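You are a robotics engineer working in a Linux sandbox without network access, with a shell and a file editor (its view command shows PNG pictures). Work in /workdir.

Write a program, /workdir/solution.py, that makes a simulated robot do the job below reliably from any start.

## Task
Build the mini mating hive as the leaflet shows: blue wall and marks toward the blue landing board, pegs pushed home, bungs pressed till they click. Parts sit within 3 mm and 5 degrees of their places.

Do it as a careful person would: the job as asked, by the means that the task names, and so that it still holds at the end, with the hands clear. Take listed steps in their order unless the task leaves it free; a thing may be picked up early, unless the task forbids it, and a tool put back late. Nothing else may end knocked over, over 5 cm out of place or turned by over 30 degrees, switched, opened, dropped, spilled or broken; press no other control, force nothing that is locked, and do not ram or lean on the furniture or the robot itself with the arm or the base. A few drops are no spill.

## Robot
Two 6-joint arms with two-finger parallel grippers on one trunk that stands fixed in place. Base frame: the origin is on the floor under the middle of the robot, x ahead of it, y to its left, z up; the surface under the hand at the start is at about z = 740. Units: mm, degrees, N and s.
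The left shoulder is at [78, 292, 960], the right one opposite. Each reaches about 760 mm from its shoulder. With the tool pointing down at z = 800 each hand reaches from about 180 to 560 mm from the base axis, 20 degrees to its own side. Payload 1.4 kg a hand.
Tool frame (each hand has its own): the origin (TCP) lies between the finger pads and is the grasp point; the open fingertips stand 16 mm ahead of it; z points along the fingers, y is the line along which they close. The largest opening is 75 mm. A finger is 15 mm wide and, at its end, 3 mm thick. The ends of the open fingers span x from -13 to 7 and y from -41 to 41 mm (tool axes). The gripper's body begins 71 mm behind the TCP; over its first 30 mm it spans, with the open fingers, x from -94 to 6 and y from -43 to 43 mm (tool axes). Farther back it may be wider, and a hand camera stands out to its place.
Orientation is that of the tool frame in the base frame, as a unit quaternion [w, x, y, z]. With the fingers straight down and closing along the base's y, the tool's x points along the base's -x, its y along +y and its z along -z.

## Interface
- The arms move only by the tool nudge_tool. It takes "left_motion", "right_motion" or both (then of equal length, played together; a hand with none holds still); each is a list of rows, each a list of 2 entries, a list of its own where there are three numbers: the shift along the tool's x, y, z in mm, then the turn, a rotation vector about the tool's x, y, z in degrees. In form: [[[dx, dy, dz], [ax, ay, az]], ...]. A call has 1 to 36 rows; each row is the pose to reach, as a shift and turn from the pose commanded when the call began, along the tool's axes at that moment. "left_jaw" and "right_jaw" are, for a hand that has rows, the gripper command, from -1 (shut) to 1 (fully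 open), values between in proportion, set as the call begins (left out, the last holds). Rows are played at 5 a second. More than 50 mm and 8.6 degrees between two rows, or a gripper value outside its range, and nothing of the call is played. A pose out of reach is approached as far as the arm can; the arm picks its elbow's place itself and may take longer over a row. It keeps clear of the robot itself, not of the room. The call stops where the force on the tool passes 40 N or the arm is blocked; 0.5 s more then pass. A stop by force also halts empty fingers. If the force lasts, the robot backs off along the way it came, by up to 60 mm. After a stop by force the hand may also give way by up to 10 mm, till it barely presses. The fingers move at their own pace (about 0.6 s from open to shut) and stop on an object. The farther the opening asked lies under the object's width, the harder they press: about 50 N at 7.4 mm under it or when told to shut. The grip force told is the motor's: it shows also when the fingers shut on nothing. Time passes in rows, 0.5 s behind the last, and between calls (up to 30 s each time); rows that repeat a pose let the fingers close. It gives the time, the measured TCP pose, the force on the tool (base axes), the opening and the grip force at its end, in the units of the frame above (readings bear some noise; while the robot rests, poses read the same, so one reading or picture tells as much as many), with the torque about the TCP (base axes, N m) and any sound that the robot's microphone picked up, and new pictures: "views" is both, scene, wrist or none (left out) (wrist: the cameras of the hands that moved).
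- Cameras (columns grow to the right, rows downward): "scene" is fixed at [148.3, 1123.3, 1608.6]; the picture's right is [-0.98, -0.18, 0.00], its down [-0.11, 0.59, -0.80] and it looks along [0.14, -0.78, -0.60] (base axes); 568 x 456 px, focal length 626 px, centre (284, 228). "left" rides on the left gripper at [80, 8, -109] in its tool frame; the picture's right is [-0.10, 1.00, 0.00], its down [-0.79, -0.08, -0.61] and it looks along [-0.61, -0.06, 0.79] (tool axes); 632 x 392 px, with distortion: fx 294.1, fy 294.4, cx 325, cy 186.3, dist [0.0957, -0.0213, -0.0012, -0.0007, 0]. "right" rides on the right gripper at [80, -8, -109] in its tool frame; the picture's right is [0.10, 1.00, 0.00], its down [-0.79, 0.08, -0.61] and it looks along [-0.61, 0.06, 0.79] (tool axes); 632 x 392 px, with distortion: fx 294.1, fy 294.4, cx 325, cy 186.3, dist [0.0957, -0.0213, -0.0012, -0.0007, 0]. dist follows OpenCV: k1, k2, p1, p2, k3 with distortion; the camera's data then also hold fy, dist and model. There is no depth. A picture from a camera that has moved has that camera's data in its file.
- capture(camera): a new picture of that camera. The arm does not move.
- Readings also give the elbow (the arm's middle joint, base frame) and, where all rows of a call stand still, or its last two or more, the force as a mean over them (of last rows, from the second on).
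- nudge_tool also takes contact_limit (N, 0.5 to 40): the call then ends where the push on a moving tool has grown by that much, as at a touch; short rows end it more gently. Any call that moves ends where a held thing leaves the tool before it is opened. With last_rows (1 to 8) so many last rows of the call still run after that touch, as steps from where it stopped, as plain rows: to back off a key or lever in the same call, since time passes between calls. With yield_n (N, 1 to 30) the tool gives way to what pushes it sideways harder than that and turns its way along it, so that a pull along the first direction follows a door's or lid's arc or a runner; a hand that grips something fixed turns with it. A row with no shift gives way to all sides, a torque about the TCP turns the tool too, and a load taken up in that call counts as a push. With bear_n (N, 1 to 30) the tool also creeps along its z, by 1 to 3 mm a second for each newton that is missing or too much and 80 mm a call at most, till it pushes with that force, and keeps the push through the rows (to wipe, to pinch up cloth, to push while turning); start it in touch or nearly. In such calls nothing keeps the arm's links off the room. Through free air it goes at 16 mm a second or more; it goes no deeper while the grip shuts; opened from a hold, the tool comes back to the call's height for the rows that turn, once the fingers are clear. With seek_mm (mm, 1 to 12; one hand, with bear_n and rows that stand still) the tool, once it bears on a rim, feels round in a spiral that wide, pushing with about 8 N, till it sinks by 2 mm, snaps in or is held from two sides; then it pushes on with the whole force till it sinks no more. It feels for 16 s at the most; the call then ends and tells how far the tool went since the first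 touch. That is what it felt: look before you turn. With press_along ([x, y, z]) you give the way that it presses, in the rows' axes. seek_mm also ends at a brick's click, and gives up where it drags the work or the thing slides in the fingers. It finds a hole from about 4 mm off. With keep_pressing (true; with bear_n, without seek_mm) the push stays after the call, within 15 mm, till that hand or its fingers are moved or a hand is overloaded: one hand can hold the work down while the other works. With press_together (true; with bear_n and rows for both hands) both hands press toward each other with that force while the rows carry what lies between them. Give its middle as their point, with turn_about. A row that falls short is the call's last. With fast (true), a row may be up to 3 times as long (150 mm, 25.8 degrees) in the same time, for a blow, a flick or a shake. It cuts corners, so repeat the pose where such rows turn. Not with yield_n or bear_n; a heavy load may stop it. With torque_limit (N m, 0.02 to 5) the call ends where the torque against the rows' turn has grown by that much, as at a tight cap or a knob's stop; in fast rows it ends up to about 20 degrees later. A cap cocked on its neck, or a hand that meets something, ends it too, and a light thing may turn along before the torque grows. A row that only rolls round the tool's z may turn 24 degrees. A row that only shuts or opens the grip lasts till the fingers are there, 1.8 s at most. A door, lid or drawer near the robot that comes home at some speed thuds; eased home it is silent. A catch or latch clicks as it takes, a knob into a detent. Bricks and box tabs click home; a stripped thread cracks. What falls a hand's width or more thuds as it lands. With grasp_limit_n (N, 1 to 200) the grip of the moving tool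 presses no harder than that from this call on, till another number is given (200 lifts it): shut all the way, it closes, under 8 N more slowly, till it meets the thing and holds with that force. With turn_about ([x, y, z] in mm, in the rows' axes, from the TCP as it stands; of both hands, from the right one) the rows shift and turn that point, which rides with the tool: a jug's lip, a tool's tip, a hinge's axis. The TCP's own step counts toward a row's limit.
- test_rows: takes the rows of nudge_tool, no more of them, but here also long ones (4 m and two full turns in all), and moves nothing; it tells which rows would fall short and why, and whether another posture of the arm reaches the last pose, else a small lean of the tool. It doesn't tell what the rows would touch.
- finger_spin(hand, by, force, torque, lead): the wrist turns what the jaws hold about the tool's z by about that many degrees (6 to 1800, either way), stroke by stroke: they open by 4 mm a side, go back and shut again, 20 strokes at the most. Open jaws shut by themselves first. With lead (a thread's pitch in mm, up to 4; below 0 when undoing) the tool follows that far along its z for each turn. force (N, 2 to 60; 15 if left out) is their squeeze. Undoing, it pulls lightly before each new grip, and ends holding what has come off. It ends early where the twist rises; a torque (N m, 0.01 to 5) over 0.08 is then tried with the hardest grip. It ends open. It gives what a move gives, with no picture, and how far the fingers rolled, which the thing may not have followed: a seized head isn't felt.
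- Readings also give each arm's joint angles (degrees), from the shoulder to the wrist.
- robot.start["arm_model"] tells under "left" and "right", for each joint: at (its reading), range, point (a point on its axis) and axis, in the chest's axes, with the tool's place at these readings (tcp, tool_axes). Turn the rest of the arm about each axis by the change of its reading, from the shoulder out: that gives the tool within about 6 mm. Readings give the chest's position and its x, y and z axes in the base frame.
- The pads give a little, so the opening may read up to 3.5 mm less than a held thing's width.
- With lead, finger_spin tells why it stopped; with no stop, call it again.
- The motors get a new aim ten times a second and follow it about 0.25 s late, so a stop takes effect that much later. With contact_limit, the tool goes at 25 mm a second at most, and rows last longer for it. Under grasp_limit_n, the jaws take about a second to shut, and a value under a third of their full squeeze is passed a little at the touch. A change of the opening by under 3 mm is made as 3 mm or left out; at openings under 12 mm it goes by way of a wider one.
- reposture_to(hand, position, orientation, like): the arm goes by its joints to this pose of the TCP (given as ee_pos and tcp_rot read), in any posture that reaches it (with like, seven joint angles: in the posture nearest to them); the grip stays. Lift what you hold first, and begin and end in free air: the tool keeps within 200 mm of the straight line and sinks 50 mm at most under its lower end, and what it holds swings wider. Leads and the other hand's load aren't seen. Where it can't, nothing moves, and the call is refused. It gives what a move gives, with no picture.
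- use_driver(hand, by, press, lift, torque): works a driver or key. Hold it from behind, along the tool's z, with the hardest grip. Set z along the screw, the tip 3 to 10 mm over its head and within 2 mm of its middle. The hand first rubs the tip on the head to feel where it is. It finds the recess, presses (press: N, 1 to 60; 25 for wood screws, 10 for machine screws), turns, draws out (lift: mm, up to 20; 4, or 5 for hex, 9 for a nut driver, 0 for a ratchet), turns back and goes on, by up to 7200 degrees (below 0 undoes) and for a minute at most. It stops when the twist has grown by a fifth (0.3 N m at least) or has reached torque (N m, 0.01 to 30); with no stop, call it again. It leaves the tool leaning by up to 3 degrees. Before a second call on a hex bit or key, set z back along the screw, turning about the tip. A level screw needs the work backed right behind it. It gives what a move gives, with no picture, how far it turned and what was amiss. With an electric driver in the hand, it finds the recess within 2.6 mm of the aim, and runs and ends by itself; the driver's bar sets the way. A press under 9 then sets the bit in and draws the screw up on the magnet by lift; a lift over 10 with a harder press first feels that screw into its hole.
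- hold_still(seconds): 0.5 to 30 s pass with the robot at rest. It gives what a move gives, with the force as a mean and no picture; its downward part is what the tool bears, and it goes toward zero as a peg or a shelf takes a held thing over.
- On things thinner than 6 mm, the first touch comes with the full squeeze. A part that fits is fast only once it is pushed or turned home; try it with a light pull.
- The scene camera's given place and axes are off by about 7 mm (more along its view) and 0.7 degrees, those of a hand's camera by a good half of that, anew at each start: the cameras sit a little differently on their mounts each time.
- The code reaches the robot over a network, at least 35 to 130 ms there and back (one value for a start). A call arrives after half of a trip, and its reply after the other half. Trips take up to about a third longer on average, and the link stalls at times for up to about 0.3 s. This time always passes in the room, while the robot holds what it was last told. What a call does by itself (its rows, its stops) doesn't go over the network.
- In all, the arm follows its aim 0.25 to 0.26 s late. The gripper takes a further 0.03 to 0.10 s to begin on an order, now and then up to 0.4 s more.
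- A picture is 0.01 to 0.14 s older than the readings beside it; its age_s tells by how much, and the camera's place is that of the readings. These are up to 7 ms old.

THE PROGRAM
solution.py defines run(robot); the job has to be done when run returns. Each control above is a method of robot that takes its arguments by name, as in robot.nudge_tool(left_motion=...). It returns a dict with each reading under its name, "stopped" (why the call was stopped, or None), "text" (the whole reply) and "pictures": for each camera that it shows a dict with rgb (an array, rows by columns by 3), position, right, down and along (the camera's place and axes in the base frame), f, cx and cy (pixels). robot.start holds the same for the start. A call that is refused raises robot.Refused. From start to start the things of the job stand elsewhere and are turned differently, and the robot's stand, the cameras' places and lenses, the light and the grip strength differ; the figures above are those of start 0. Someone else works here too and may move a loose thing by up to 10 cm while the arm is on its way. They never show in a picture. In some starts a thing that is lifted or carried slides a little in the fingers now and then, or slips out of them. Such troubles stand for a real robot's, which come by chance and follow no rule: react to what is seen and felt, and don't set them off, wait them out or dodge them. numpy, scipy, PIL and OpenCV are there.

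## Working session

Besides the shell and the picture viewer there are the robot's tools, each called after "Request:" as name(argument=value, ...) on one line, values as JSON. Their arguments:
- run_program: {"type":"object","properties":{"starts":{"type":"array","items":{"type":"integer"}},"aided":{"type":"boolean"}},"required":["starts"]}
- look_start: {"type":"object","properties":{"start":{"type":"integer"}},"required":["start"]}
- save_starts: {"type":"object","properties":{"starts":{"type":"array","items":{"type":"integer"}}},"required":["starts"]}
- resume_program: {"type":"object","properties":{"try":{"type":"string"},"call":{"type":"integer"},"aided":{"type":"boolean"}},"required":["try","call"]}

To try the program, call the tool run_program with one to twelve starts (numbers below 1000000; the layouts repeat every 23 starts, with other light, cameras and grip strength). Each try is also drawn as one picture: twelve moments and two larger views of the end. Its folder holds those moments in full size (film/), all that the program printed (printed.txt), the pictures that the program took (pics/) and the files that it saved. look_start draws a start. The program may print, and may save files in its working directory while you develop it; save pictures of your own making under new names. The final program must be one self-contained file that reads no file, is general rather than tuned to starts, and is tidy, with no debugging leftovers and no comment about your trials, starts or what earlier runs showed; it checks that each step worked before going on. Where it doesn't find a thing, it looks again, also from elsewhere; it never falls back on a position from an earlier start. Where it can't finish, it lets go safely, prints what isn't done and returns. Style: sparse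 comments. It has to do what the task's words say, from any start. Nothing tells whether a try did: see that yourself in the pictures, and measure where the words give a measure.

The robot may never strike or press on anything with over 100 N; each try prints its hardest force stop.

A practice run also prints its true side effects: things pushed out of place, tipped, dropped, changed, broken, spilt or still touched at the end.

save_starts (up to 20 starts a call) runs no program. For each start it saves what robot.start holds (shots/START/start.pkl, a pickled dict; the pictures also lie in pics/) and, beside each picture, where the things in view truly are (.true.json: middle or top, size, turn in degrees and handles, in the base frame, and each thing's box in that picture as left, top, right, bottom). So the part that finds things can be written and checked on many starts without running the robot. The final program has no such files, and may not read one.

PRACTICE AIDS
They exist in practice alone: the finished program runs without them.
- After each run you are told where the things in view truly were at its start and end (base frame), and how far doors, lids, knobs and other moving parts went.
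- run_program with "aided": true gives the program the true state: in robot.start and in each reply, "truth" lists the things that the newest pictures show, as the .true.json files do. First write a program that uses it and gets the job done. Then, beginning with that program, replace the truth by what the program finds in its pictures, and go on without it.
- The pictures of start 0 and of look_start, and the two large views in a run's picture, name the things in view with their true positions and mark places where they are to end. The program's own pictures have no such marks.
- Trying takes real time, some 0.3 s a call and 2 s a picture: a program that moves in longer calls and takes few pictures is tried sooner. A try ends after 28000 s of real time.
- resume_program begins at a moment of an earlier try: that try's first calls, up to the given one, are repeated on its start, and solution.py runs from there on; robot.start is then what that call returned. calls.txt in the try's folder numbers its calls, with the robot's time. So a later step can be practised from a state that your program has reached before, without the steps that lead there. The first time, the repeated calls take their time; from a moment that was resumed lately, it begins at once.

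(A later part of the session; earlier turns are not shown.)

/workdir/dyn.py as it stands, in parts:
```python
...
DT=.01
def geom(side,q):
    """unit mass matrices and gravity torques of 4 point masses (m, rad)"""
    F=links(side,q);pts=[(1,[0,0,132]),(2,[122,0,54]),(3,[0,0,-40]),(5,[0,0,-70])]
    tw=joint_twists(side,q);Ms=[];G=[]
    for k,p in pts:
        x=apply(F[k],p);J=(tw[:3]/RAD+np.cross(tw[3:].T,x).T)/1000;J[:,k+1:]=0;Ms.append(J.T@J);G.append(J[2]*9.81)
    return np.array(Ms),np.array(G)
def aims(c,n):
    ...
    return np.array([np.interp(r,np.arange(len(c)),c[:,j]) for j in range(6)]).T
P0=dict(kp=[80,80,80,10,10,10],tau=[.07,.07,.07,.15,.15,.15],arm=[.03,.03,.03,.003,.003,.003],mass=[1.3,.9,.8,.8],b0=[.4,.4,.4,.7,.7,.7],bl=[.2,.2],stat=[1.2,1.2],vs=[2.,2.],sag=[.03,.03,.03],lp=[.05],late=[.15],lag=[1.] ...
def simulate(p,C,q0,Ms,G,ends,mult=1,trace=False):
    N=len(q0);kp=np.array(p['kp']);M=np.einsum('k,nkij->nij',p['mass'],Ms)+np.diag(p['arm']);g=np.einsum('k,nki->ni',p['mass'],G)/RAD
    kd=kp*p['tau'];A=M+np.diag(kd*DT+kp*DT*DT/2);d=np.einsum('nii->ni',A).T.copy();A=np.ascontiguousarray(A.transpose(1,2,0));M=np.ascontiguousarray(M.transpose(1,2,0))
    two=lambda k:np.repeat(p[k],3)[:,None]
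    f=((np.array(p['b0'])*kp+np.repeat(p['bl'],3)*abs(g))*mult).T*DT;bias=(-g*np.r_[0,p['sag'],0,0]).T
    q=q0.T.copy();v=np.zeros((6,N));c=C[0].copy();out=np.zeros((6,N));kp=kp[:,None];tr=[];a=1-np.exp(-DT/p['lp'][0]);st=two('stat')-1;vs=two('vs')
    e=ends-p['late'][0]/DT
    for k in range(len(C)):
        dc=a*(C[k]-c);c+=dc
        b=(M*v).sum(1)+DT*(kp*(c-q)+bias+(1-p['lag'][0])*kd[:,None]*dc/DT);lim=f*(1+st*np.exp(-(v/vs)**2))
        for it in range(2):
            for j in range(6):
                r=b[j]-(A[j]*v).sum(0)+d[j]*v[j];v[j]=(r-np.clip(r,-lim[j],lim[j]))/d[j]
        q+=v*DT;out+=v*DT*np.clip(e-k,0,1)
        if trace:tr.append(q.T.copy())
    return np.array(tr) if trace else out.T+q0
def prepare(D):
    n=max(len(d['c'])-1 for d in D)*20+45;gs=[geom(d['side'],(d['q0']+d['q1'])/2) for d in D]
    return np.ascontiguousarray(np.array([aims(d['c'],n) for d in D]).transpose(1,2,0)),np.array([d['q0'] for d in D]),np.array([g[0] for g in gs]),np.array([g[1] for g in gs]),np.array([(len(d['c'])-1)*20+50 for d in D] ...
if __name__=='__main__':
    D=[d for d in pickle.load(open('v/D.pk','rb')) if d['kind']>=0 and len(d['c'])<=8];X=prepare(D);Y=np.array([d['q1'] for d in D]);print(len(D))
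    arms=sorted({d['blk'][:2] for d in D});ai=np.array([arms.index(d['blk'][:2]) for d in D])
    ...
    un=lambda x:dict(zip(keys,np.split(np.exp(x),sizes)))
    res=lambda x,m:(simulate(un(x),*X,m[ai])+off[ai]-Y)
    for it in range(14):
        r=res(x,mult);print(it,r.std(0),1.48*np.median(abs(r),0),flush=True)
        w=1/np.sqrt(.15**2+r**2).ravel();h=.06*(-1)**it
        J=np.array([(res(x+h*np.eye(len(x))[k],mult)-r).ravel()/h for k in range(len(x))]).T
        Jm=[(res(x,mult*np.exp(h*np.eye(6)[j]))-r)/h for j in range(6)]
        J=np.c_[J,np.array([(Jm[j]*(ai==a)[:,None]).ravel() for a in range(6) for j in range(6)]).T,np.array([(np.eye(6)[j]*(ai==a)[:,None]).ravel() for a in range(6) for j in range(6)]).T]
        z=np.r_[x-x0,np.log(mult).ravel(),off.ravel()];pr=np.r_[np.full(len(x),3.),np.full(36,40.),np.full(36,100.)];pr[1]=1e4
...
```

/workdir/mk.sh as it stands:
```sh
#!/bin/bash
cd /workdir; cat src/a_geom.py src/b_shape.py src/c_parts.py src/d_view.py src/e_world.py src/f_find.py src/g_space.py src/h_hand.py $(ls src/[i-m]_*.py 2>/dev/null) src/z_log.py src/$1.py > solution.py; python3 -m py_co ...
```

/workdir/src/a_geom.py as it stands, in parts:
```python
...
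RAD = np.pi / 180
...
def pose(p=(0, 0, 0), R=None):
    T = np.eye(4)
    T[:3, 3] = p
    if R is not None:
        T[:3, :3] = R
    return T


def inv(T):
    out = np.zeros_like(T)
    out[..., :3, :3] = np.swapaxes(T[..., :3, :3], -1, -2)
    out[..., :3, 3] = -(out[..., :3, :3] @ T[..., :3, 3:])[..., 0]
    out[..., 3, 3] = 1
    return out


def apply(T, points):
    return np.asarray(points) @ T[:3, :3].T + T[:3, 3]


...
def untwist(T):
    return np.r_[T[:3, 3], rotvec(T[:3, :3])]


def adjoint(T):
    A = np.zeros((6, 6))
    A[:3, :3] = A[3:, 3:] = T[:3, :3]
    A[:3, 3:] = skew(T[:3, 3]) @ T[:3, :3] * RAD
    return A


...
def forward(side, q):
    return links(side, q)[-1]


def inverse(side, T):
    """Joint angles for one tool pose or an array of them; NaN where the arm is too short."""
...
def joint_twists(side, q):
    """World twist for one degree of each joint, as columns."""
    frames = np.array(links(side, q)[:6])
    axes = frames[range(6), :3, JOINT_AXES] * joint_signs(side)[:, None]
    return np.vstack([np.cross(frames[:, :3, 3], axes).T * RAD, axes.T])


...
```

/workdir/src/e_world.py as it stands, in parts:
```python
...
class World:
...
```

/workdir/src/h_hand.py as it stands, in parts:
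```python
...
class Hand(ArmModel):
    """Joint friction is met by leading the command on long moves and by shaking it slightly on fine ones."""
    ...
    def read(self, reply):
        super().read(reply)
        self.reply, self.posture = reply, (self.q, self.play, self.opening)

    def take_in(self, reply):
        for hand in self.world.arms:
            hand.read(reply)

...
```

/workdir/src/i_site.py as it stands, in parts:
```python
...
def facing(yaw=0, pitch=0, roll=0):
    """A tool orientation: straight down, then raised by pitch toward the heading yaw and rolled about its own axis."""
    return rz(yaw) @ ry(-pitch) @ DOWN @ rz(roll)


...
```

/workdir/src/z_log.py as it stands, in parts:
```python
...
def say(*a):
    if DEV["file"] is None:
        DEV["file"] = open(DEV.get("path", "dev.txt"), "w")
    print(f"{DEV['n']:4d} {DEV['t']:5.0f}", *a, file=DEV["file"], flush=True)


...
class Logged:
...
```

```bash
cd /workdir && cat > src/t11.py <<'E'

def run(robot):
    robot = Logged(robot); W = World(); HH = [Hand(W, n, robot) for n in ("left", "right")]
    def play(cs, **kw):
        for h, c in zip(HH, cs):
            C = inv(forward(h.side, h.command)); kw[h.name + "_motion"] = [[r[:3].tolist(), r[3:].tolist()] for r in [untwist(C @ forward(h.side, x)) for x in c]]; h.command = np.array(c[-1])
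        o = robot.nudge_tool(**kw); HH[0].take_in(o)
    def line(qs, n, rep=0, **kw):
        play([[h.command + (q - h.command) * min(1, k / n) for k in range(1, n + 1 + rep)] for h, q in zip(HH, qs)], **kw)
    def repost(qs):
        for h, q in zip(HH, qs):
            T = forward(h.side, q); x = Rotation.from_matrix(T[:3, :3]).as_quat()
            HH[0].take_in(robot.reposture_to(hand=h.name, position=T[:3, 3].tolist(), orientation=[x[3], x[0], x[1], x[2]], like=np.insert(q, 2, 0).tolist())); h.command = q
    Q = [inverse(1, pose([500, 250, 940], facing(-7, 5, 30))), inverse(-1, pose([400, -300, 930], facing(0, 0, -20)))]
    line(Q, 18, fast=True)
    away = [q - np.array([2, -4, 5, -3, 3, 3]) for q in Q]; out = {}
    modes = dict(fast3=lambda: line(Q, 3, fast=True), slow3=lambda: line(Q, 3), rep3=lambda: line(Q, 3, 3), slow12=lambda: line(Q, 12), repost=lambda: repost(Q),
                 contact=lambda: line(Q, 3, contact_limit=40), one=lambda: line(Q, 1), yield_=lambda: line(Q, 3, yield_n=30))
    for name, f in modes.items():
        rows = []
        for k in range(9):
            line(away, 2); f(); a = [h.q - q for h, q in zip(HH, Q)]
            if k % 2: line(Q, 2)
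            else: HH[0].take_in(robot.hold_still(seconds=.6))
            rows.append([a, [h.q - q for h, q in zip(HH, Q)]])
        r = np.array(rows); out[name] = r
        for i in (0, 1): say(name, i, "mean", r[:, 0, i].mean(0).round(2), "sd", r[:, 0, i].std(0).round(2), "hold", (r[::2, 1, i] - r[::2, 0, i]).std(0).round(2), "zero rows", (r[1::2, 1, i] - r[1::2, 0, i]).std(0).round(2))
        repost(Q)
    pickle.dump(out, open("out.pk", "wb"))
E
./mk.sh t11
```

```text
(no output)
```

Request:
run_program(starts=[3], aided=true)

```text
start 3: the program ran to its end; ended at 292 s after 242 calls; force stops 0; side effects: none; picture: runs/018_start3/film.png
truly, at the start (base frame, mm): hive floor middle [395.0, 80.0, 747.0], turned -90.0 degrees; long side wall middle [504.0, 351.0, 807.0], turned -80.0 degrees; long side wall middle [537.0, 357.0, 807.0], turned -80.0 degrees; entrance wall middle [404.0, 333.0, 811.0], turned -80.0 degrees; vent wall middle [436.0, 339.0, 811.0], turned -80.0 degrees; feeder partition middle [472.0, 345.0, 800.0], turned -80.0 degrees; floor screen middle [223.0, 167.0, 750.0], turned -33.0 degrees; feeder cup middle [620.0, -341.0, 788.0], turned 88.0 degrees; feeder ladder middle [464.0, -339.0, 789.0], turned 118.0 degrees; mini frame middle [391.0, -158.0, 788.0], turned -121.0 degrees; mini frame middle [423.0, -178.0, 788.0], turned -121.0 degrees; mini frame middle [456.0, -198.0, 788.0], turned -121.0 degrees; mini frame middle [488.0, -218.0, 788.0], turned -121.0 degrees; entrance slide middle [303.0, 106.0, 754.0], turned 128.0 degrees; vent slide middle [553.0, -6.0, 744.0], turned -155.0 degrees; inner cover middle [246.0, -230.0, 751.0], turned -91.0 degrees
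truly, at the end (base frame, mm): hive floor middle [395.0, 80.0, 747.0], turned -90.0 degrees; long side wall middle [504.0, 351.0, 807.0], turned -80.0 degrees; long side wall middle [537.0, 357.0, 807.0], turned -80.0 degrees; entrance wall middle [404.0, 333.0, 811.0], turned -80.0 degrees; vent wall middle [436.0, 339.0, 811.0], turned -80.0 degrees; feeder partition middle [472.0, 345.0, 800.0], turned -80.0 degrees; floor screen middle [223.0, 167.0, 750.0], turned -33.0 degrees; feeder cup middle [620.0, -341.0, 788.0], turned 88.0 degrees; feeder ladder middle [464.0, -339.0, 789.0], turned 118.0 degrees; mini frame middle [391.0, -158.0, 788.0], turned -121.0 degrees; mini frame middle [423.0, -178.0, 788.0], turned -121.0 degrees; mini frame middle [456.0, -198.0, 788.0], turned -121.0 degrees; mini frame middle [488.0, -218.0, 788.0], turned -121.0 degrees; entrance slide middle [303.0, 106.0, 754.0], turned 128.0 degrees; vent slide middle [553.0, -6.0, 744.0], turned -155.0 degrees; inner cover middle [246.0, -230.0, 751.0], turned -91.0 degrees
```

```bash
cd /workdir && cat runs/018_start3/dev.txt
```

```text
  28    36 fast3 0 mean [-0.27  2.13 -0.71  0.97 -1.09 -0.75] sd [0.07 0.15 0.47 0.28 0.09 0.14] hold [0.03 0.17 0.11 0.14 0.06 0.13] zero rows [0.01 0.24 0.07 0.15 0.08 0.07]
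  28    36 fast3 1 mean [-0.34  1.68 -0.87  0.96 -0.87 -1.08] sd [0.08 0.18 0.14 0.06 0.12 0.04] hold [0.02 0.1  0.04 0.08 0.07 0.06] zero rows [0.02 0.07 0.02 0.1  0.09 0.05]
  57    69 slow3 0 mean [-0.28  2.16 -1.01  1.07 -1.1  -0.71] sd [0.09 0.3  0.43 0.26 0.09 0.13] hold [0.01 0.18 0.27 0.16 0.04 0.08] zero rows [0.01 0.11 0.13 0.11 0.07 0.05]
  57    69 slow3 1 mean [-0.32  1.74 -0.85  0.92 -0.88 -1.04] sd [0.11 0.12 0.17 0.14 0.09 0.09] hold [0.09 0.1  0.04 0.05 0.15 0.04] zero rows [0.04 0.04 0.04 0.02 0.04 0.1 ]
  86   107 rep3 0 mean [-0.21  1.89 -0.57  0.71 -0.87 -0.47] sd [0.08 0.23 0.45 0.29 0.09 0.13] hold [0.02 0.01 0.   0.01 0.02 0.  ] zero rows [0.   0.01 0.01 0.01 0.   0.  ]
  86   107 rep3 1 mean [-0.37  1.67 -0.92  0.74 -0.75 -1.05] sd [0.09 0.12 0.23 0.21 0.19 0.08] hold [0.   0.02 0.02 0.01 0.03 0.  ] zero rows [0.01 0.02 0.01 0.01 0.   0.  ]
 115   157 slow12 0 mean [-0.39  1.96 -0.66  0.73 -1.02 -0.71] sd [0.11 0.26 0.43 0.24 0.11 0.09] hold [0.03 0.12 0.16 0.13 0.07 0.05] zero rows [0.01 0.05 0.02 0.08 0.08 0.06]
 115   157 slow12 1 mean [-0.44  1.74 -0.91  0.75 -0.75 -1.1 ] sd [0.08 0.16 0.2  0.12 0.11 0.14] hold [0.02 0.07 0.08 0.08 0.05 0.04] zero rows [0.01 0.11 0.13 0.15 0.05 0.03]
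 153   195 repost 0 mean [-0.21  2.01 -0.85  0.9  -0.87 -0.69] sd [0.06 0.19 0.39 0.28 0.06 0.11] hold [0.   0.02 0.03 0.01 0.01 0.  ] zero rows [0.01 0.01 0.03 0.01 0.03 0.  ]
 153   195 repost 1 mean [-0.37  2.14 -0.9   1.18 -1.   -1.14] sd [0.08 0.15 0.21 0.1  0.11 0.08] hold [0.02 0.02 0.06 0.08 0.03 0.05] zero rows [0.03 0.11 0.12 0.05 0.1  0.07]
 182   229 contact 0 mean [-0.28  2.01 -0.72  0.93 -1.12 -0.67] sd [0.06 0.24 0.51 0.3  0.11 0.09] hold [0.01 0.16 0.29 0.17 0.09 0.11] zero rows [0.02 0.1  0.01 0.12 0.11 0.14]
 182   229 contact 1 mean [-0.34  1.75 -0.88  0.92 -0.9  -1.03] sd [0.07 0.16 0.18 0.16 0.11 0.07] hold [0.03 0.1  0.04 0.07 0.08 0.05] zero rows [0.02 0.06 0.07 0.1  0.07 0.1 ]
 211   258 one 0 mean [-0.39  2.25 -0.71  1.14 -1.22 -1.02] sd [0.06 0.17 0.35 0.2  0.05 0.08] hold [0.04 0.14 0.09 0.13 0.05 0.12] zero rows [0.11 0.25 0.03 0.06 0.07 0.12]
 211   258 one 1 mean [-0.48  2.14 -0.93  1.21 -1.11 -1.2 ] sd [0.07 0.09 0.27 0.11 0.12 0.11] hold [0.06 0.11 0.05 0.13 0.15 0.07] zero rows [0.09 0.04 0.08 0.05 0.14 0.16]
 240   291 yield_ 0 mean [-0.28  2.06 -0.54  0.82 -1.08 -0.73] sd [0.05 0.18 0.55 0.32 0.06 0.14] hold [0.01 0.18 0.12 0.16 0.08 0.1 ] zero rows [0.04 0.09 0.16 0.12 0.04 0.07]
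 240   291 yield_ 1 mean [-0.42  1.96 -1.02  0.94 -0.95 -1.17] sd [0.09 0.18 0.29 0.18 0.08 0.08] hold [0.01 0.05 0.16 0.07 0.09 0.04] zero rows [0.   0.13 0.19 0.17 0.05 0.03]
```

```bash
cd /workdir && python3 - <<'E'
s=open('dyn.py').read()
s=s.replace('''    return np.array(Ms),np.array(G)''','''    x=apply(F[5],[0,0,-30]);lever=(tw[:3]/RAD+np.cross(tw[3:].T,x).T)[2]/1000
    return np.array(Ms),np.array([lever,lever*0+(F[2][0,3]-F[1][0,3])/1000*np.eye(6)[1]])''')
s=s.replace("g=np.einsum('k,nki->ni',p['mass'],G)/RAD","g=G[:,0]")
s=s.replace("f=((np.array(p['b0'])*kp+np.repeat(p['bl'],3)*abs(g))*mult).T*DT;bias=(-g*np.r_[0,p['sag'],0,0]).T","f=((np.array(p['b0'])+np.r_[0,p['bl'],0]*abs(g))*kp*mult).T*DT;bias=(-g*kp*np.r_[0,p['sag'],0]).T")
s=s.replace("bl=[.2,.2],stat=[1.2,1.2],vs=[2.,2.],sag=[.03,.03,.03]","bl=[4,2,2,2],stat=[1.,1.],vs=[2.,2.],sag=[.5,.5,.5,.5]").replace("b0=[.4,.4,.4,.7,.7,.7]","b0=[.6,.4,.4,.8,.9,.9]")
s=s.replace("X=prepare(D);","""
    PL=np.array([-.19,-.19,-.07,-.09,-.15,-.13]);PS=np.array([.2,3,3,.4,.6,.8]);WH=[]
    for d in D:
        d['q0']=d['q0']+PL*np.tanh((d['c'][0]-d['q0'])/PS);d['q1']=d['q1']+PL*np.tanh((d['c'][-1]-d['q1'])/PS)
        Ji=np.linalg.inv(adjoint(pose(-d['T'][:3,3]))@joint_twists(d['side'],d['q1']));S=Ji@np.diag([.7]*3+[.07]*3)**2@Ji.T
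        mv=np.where(abs(d['q1']-d['q0'])>.15,1,.5);WH.append(np.linalg.inv(np.linalg.cholesky(S*np.outer(mv,mv)+.07**2*np.eye(6))))
    WH=np.array(WH);wh=lambda r:np.einsum('nij,nj->ni',WH,r)
    X=prepare(D);""")
s=s.replace("res=lambda x,m:(simulate(un(x),*X,m[ai])+off[ai]-Y)","res=lambda x,m:wh(simulate(un(x),*X,m[ai])+off[ai]-Y)").replace(".15**2+r**2","1.5**2+r**2").replace("(np.eye(6)[j]*(ai==a)[:,None]).ravel()","wh(np.eye(6)[j]*(ai==a)[:,None]).ravel()").replace("<=8];\n","<=8]\n")
open('dyn2.py','w').write(s)
E
time python3 dyn2.py; sed -n 1,110p src/i_site.py
```

```text
1812
0 [1.75 1.41 2.15 2.19 1.45 1.57] [1.66 0.99 1.54 2.01 1.27 1.55]
1 [1.52 1.16 1.72 1.85 1.26 1.25] [1.41 0.8  1.22 1.65 1.12 1.22]
2 [1.45 1.07 1.53 1.73 1.2  1.17] [1.31 0.74 1.06 1.42 1.07 1.12]
3 [1.43 1.05 1.49 1.69 1.18 1.14] [1.31 0.71 0.97 1.39 1.07 1.09]
4 [1.42 1.04 1.48 1.68 1.17 1.14] [1.31 0.72 0.97 1.37 1.08 1.09]
5 [1.42 1.04 1.47 1.68 1.17 1.14] [1.3  0.71 0.96 1.36 1.08 1.06]
6 [1.42 1.03 1.47 1.67 1.17 1.14] [1.31 0.71 0.97 1.36 1.08 1.07]
7 [1.42 1.03 1.47 1.68 1.17 1.14] [1.3  0.71 0.97 1.37 1.07 1.06]
8 [1.42 1.03 1.47 1.67 1.17 1.14] [1.31 0.71 0.98 1.35 1.07 1.06]
9 [1.42 1.03 1.47 1.67 1.17 1.14] [1.3  0.71 0.98 1.36 1.07 1.06]
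10 [1.42 1.03 1.47 1.67 1.17 1.14] [1.3  0.71 0.98 1.35 1.07 1.07]
11 [1.42 1.03 1.47 1.67 1.17 1.14] [1.3  0.71 0.98 1.35 1.07 1.06]
12 [1.42 1.03 1.47 1.67 1.17 1.14] [1.3  0.72 0.98 1.35 1.07 1.07]
13 [1.42 1.03 1.47 1.67 1.17 1.14] [1.3  0.71 0.98 1.35 1.07 1.06]
kp [78.513, 79.933, 63.555, 11.049, 10.783, 9.925]
tau [0.093, 0.058, 0.067, 0.152, 0.129, 0.154]
arm [0.03, 0.038, 0.035, 0.003, 0.003, 0.003]
mass [1.524, 1.876, 1.569, 1.242]
b0 [0.682, 0.137, 0.806, 0.888, 0.893, 0.843]
bl [4.281, 1.368, 2.26, 2.015]
stat [0.906, 0.924]
vs [2.158, 1.012]
sag [0.61, 0.758, 0.448, 0.507]
lp [0.078]
late [0.225]
lag [1.006]
[[1.04 0.99 0.94 1.07 1.04 0.88]
 [1.18 0.91 0.91 0.92 0.99 0.95]
 [0.87 1.   1.   0.91 0.92 1.22]
 [0.93 0.93 1.03 1.04 1.24 0.88]
 [1.02 0.98 1.06 0.99 0.97 1.16]
 [1.   1.02 1.05 1.07 0.87 0.96]]
[[-0.05 -0.01 -0.   -0.01 -0.02 -0.  ]
 [-0.06 -0.   -0.01 -0.03 -0.01 -0.05]
 [-0.01  0.01  0.01 -0.11 -0.04  0.01]
 [ 0.06 -0.01 -0.01  0.01  0.    0.06]
 [-0.02 -0.01 -0.07  0.05 -0.06 -0.01]
 [-0.09  0.01  0.03 -0.04 -0.01 -0.04]]
0 [1.23 0.97 1.19 1.3  1.19 1.14]
1 [1.88 1.65 2.4  2.38 1.28 1.19]
2 [1.38 0.86 1.45 1.51 0.89 1.02]
3 [0.95 0.43 0.88 1.74 1.37 1.3 ]
4 [1.54 0.38 0.72 1.53 1.07 1.05]

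# ---------------------------------------------------------------- the table: moving over it and looking at it

def facing(yaw=0, pitch=0, roll=0):
    """A tool orientation: straight down, then raised by pitch toward the heading yaw and rolled about its own axis."""
    return rz(yaw) @ ry(-pitch) @ DOWN @ rz(roll)


# x, y, heading and pitch of the left hand; the right hand takes the mirror images
OVERVIEW = [(380, 120, 0, 0), (460, 120, 90, 0), (260, -60, 30, 0), (370, -30, -25, 18), (260, 240, 30, 0), (260, 360, -30, 0),
            (420, 480, -60, 0), (460, 480, -90, 0), (460, 360, -60, 0), (500, 240, -120, 0)]
LOOKOUTS = np.array([pose(R=facing(yaw, pitch, roll)) @ backed(distance) for yaw in range(-150, 151, 25) for distance in (85, 130, 185, 250)
                     for pitch, roll in [(0, 0), *itertools.product((25, 50, 70), (-45, 0, 45))]])
SURE, LIKELY = .62, .45


class Site:
    def __init__(self, robot):
        self.robot, self.world = robot, World()
        self.hands = [Hand(self.world, name, robot) for name in ("left", "right")]
        self.room, self.leaflet, self.floor, self.wall_rack, self.frame_rack, self.small_rack = (Body(self.world, *entry, loose=False) for entry in (
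            ("room", room_shape(rect(-800, 2400, -2400, 2400))), ("leaflet", leaflet_shape()), ("floor", floor_shape()),
            ("wall rack", rack_shape(85, 12.5, 33.2, 5, (38, 52, 4, 10, 43))), ("frame rack", rack_shape(60, 19, 38, 4, (40, 52, 9, 15, 34))),
            ("small rack", small_rack_shape())))
        self.parts = [Body(self.world, name, shape) for name, shape, count in (
            ("blue wall", end_wall_shape(BLUE), 1), ("green wall", end_wall_shape(GREEN), 1), ("partition", partition_shape(), 1),
            ("long wall", long_wall_shape(), 2), ("frame", frame_shape(), 4), ("lid", lid_shape(), 1), ("cover", cover_shape(), 1),
            ("cup", cup_shape(), 1), ("ladder", ladder_shape(), 1), ("screen", screen_shape(), 1), ("yellow slide", slide_shape(YELLOW), 1),
            ("white slide", slide_shape(WHITE), 1), ("bung", bung_shape(), 2), ("peg", peg_shape(), 2)) for _ in range(count)]
        self.fitted, self.certainty, self.outline, self.samples = self.world.bodies[2:], {}, None, {}
        self.room.reset(np.eye(4), np.zeros(6))

    def named(self, name):
        return [part for part in self.parts if part.name == name]

    def other(self, hand):
        return self.hands[hand is self.hands[0]]

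    def obstacles(self, *without):
        return joined([placed(b.T, b.shape.blocks) for b in self.world.bodies if b.known and b not in without and b.parent not in self.hands])

    def travel(self, hand, T, opening=None, corridor=()):
        """Takes a hand to a pose. An empty other hand makes way if it blocks the path, or the corridor to be used next."""
        hand.regain_track()
        other, goal = self.other(hand), hand.angles_for(T)
        if not np.isfinite(goal).all():
            raise Trouble("a pose is out of reach")
        widest = max(hand.opening, opening or 0)
        crowded = clearance(hand.boxes(np.array([goal, *corridor]), widest), other.boxes(other.q)).min() < 20
        for make_way in (crowded, True):
            if make_way and not other.load:
                self.park(other)
            obstacles = joined([self.obstacles(), other.boxes(other.q)])
            path = find_path(hand.side, hand.q, goal, lambda q: clearance(hand.boxes(q, widest), obstacles))
            if path is not None:
                return hand.follow(path, opening)
        raise Trouble(f"no free way for the {hand.name} arm")

    def park(self, hand):
        hand.regain_track()
        other = self.other(hand)
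        obstacles = joined([self.obstacles(), other.boxes(other.q)])
        path = find_path(hand.side, hand.q, hand.angles_for(pose([230, 560 * hand.side, 1010], facing(55 * hand.side))), lambda q: clearance(hand.boxes(q), obstacles))
        if path is None:
            raise Trouble(f"the {hand.name} arm cannot make way")
        hand.follow(path)

    def photograph(self, *hands):
        reply = self.robot.nudge_tool(views="wrist", **{hand.name + "_motion": [[[0, 0, 0], [0, 0, 0]]] for hand in hands})
        hands[0].take_in(reply)
        return [View(reply["pictures"][hand.name], hand, [h.posture for h in self.hands]) for hand in hands]

    def study(self, views):
        """Refines all that is known. Gives for each body the share of its edges that was found, None if it did not show."""
        found, shown = collections.Counter(), collections.Counter()
        for view in views:
            self.world.recall(view)
            for body, (share, count) in self.world.observe(view.arm, view, self.fitted).items():
                found[body] += share * count
                shown[body] += count
        self.world.recall()
        say("   see", "".join(v.arm.name[0] for v in views), " ".join(f"{short(b)}:{found[b] / shown[b] * 100:.0f}/{shown[b]}" for b in shown if shown[b] >= 8))  #dev
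        return {body: found[body] / shown[body] if shown[body] >= 12 else None for body in self.fitted}

    def look(self, *hands):
        return self.study(self.photograph(*hands))

    def lookout(self, hands, scenery, seen_from, avoid=()):
        """The hand and its pose that show most of the first of these (shape, pose) from a new side, keeping off some boxes."""
        centre, best = apply(scenery[0][1], scenery[0][0].centre), (0, None, None)
        obstacles, Ts = joined([self.obstacles(), *avoid]), pose(centre) @ LOOKOUTS
        for hand in hands:
            q, eyes, view = hand.angles_for(Ts), Ts @ hand.mount(), self.samples[hand]
            toward = eyes[:, :3, 3] - centre
            distance = norm(toward, axis=1)
            novelty = cdist(toward / distance[:, None], [unit(point - centre) for point in seen_from] + [-UP]).min(1).clip(0, 1)
            merit = np.nan_to_num(novelty / (2 + strain(q)) / (900 + norm((q - hand.q) * MM_PER_DEGREE, axis=1)))
            usable = np.flatnonzero(merit)
            usable = usable[clearance(hand.boxes(q[usable]), obstacles) > 25]
            for k in usable[np.argsort(-(merit / distance * rng.uniform(.6, 1, len(merit)))[usable])[:12]]:
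                eye = inv(eyes[k])
                items = [(shape, eye @ T) for shape, T in scenery + [(hand.shape, Ts[k])] if shape is scenery[0][0] or view.may_show(shape, eye @ T)]
                best = max(best, (merit[k] * len(view.edges(items, [0], eye[:3, 2], 6.)[0]), hand, Ts[k]), key=lambda entry: entry[0])
        return best[1:]

    def scenery(self, *without):
        return [(b.shape, b.T) for b in self.world.bodies if b.known and b not in without]

    def look_round(self, part, count):
        """Pictures from several sides of where a part was last known to be."""
real	0m40.435s
user	0m41.910s
sys	0m0.128s
```

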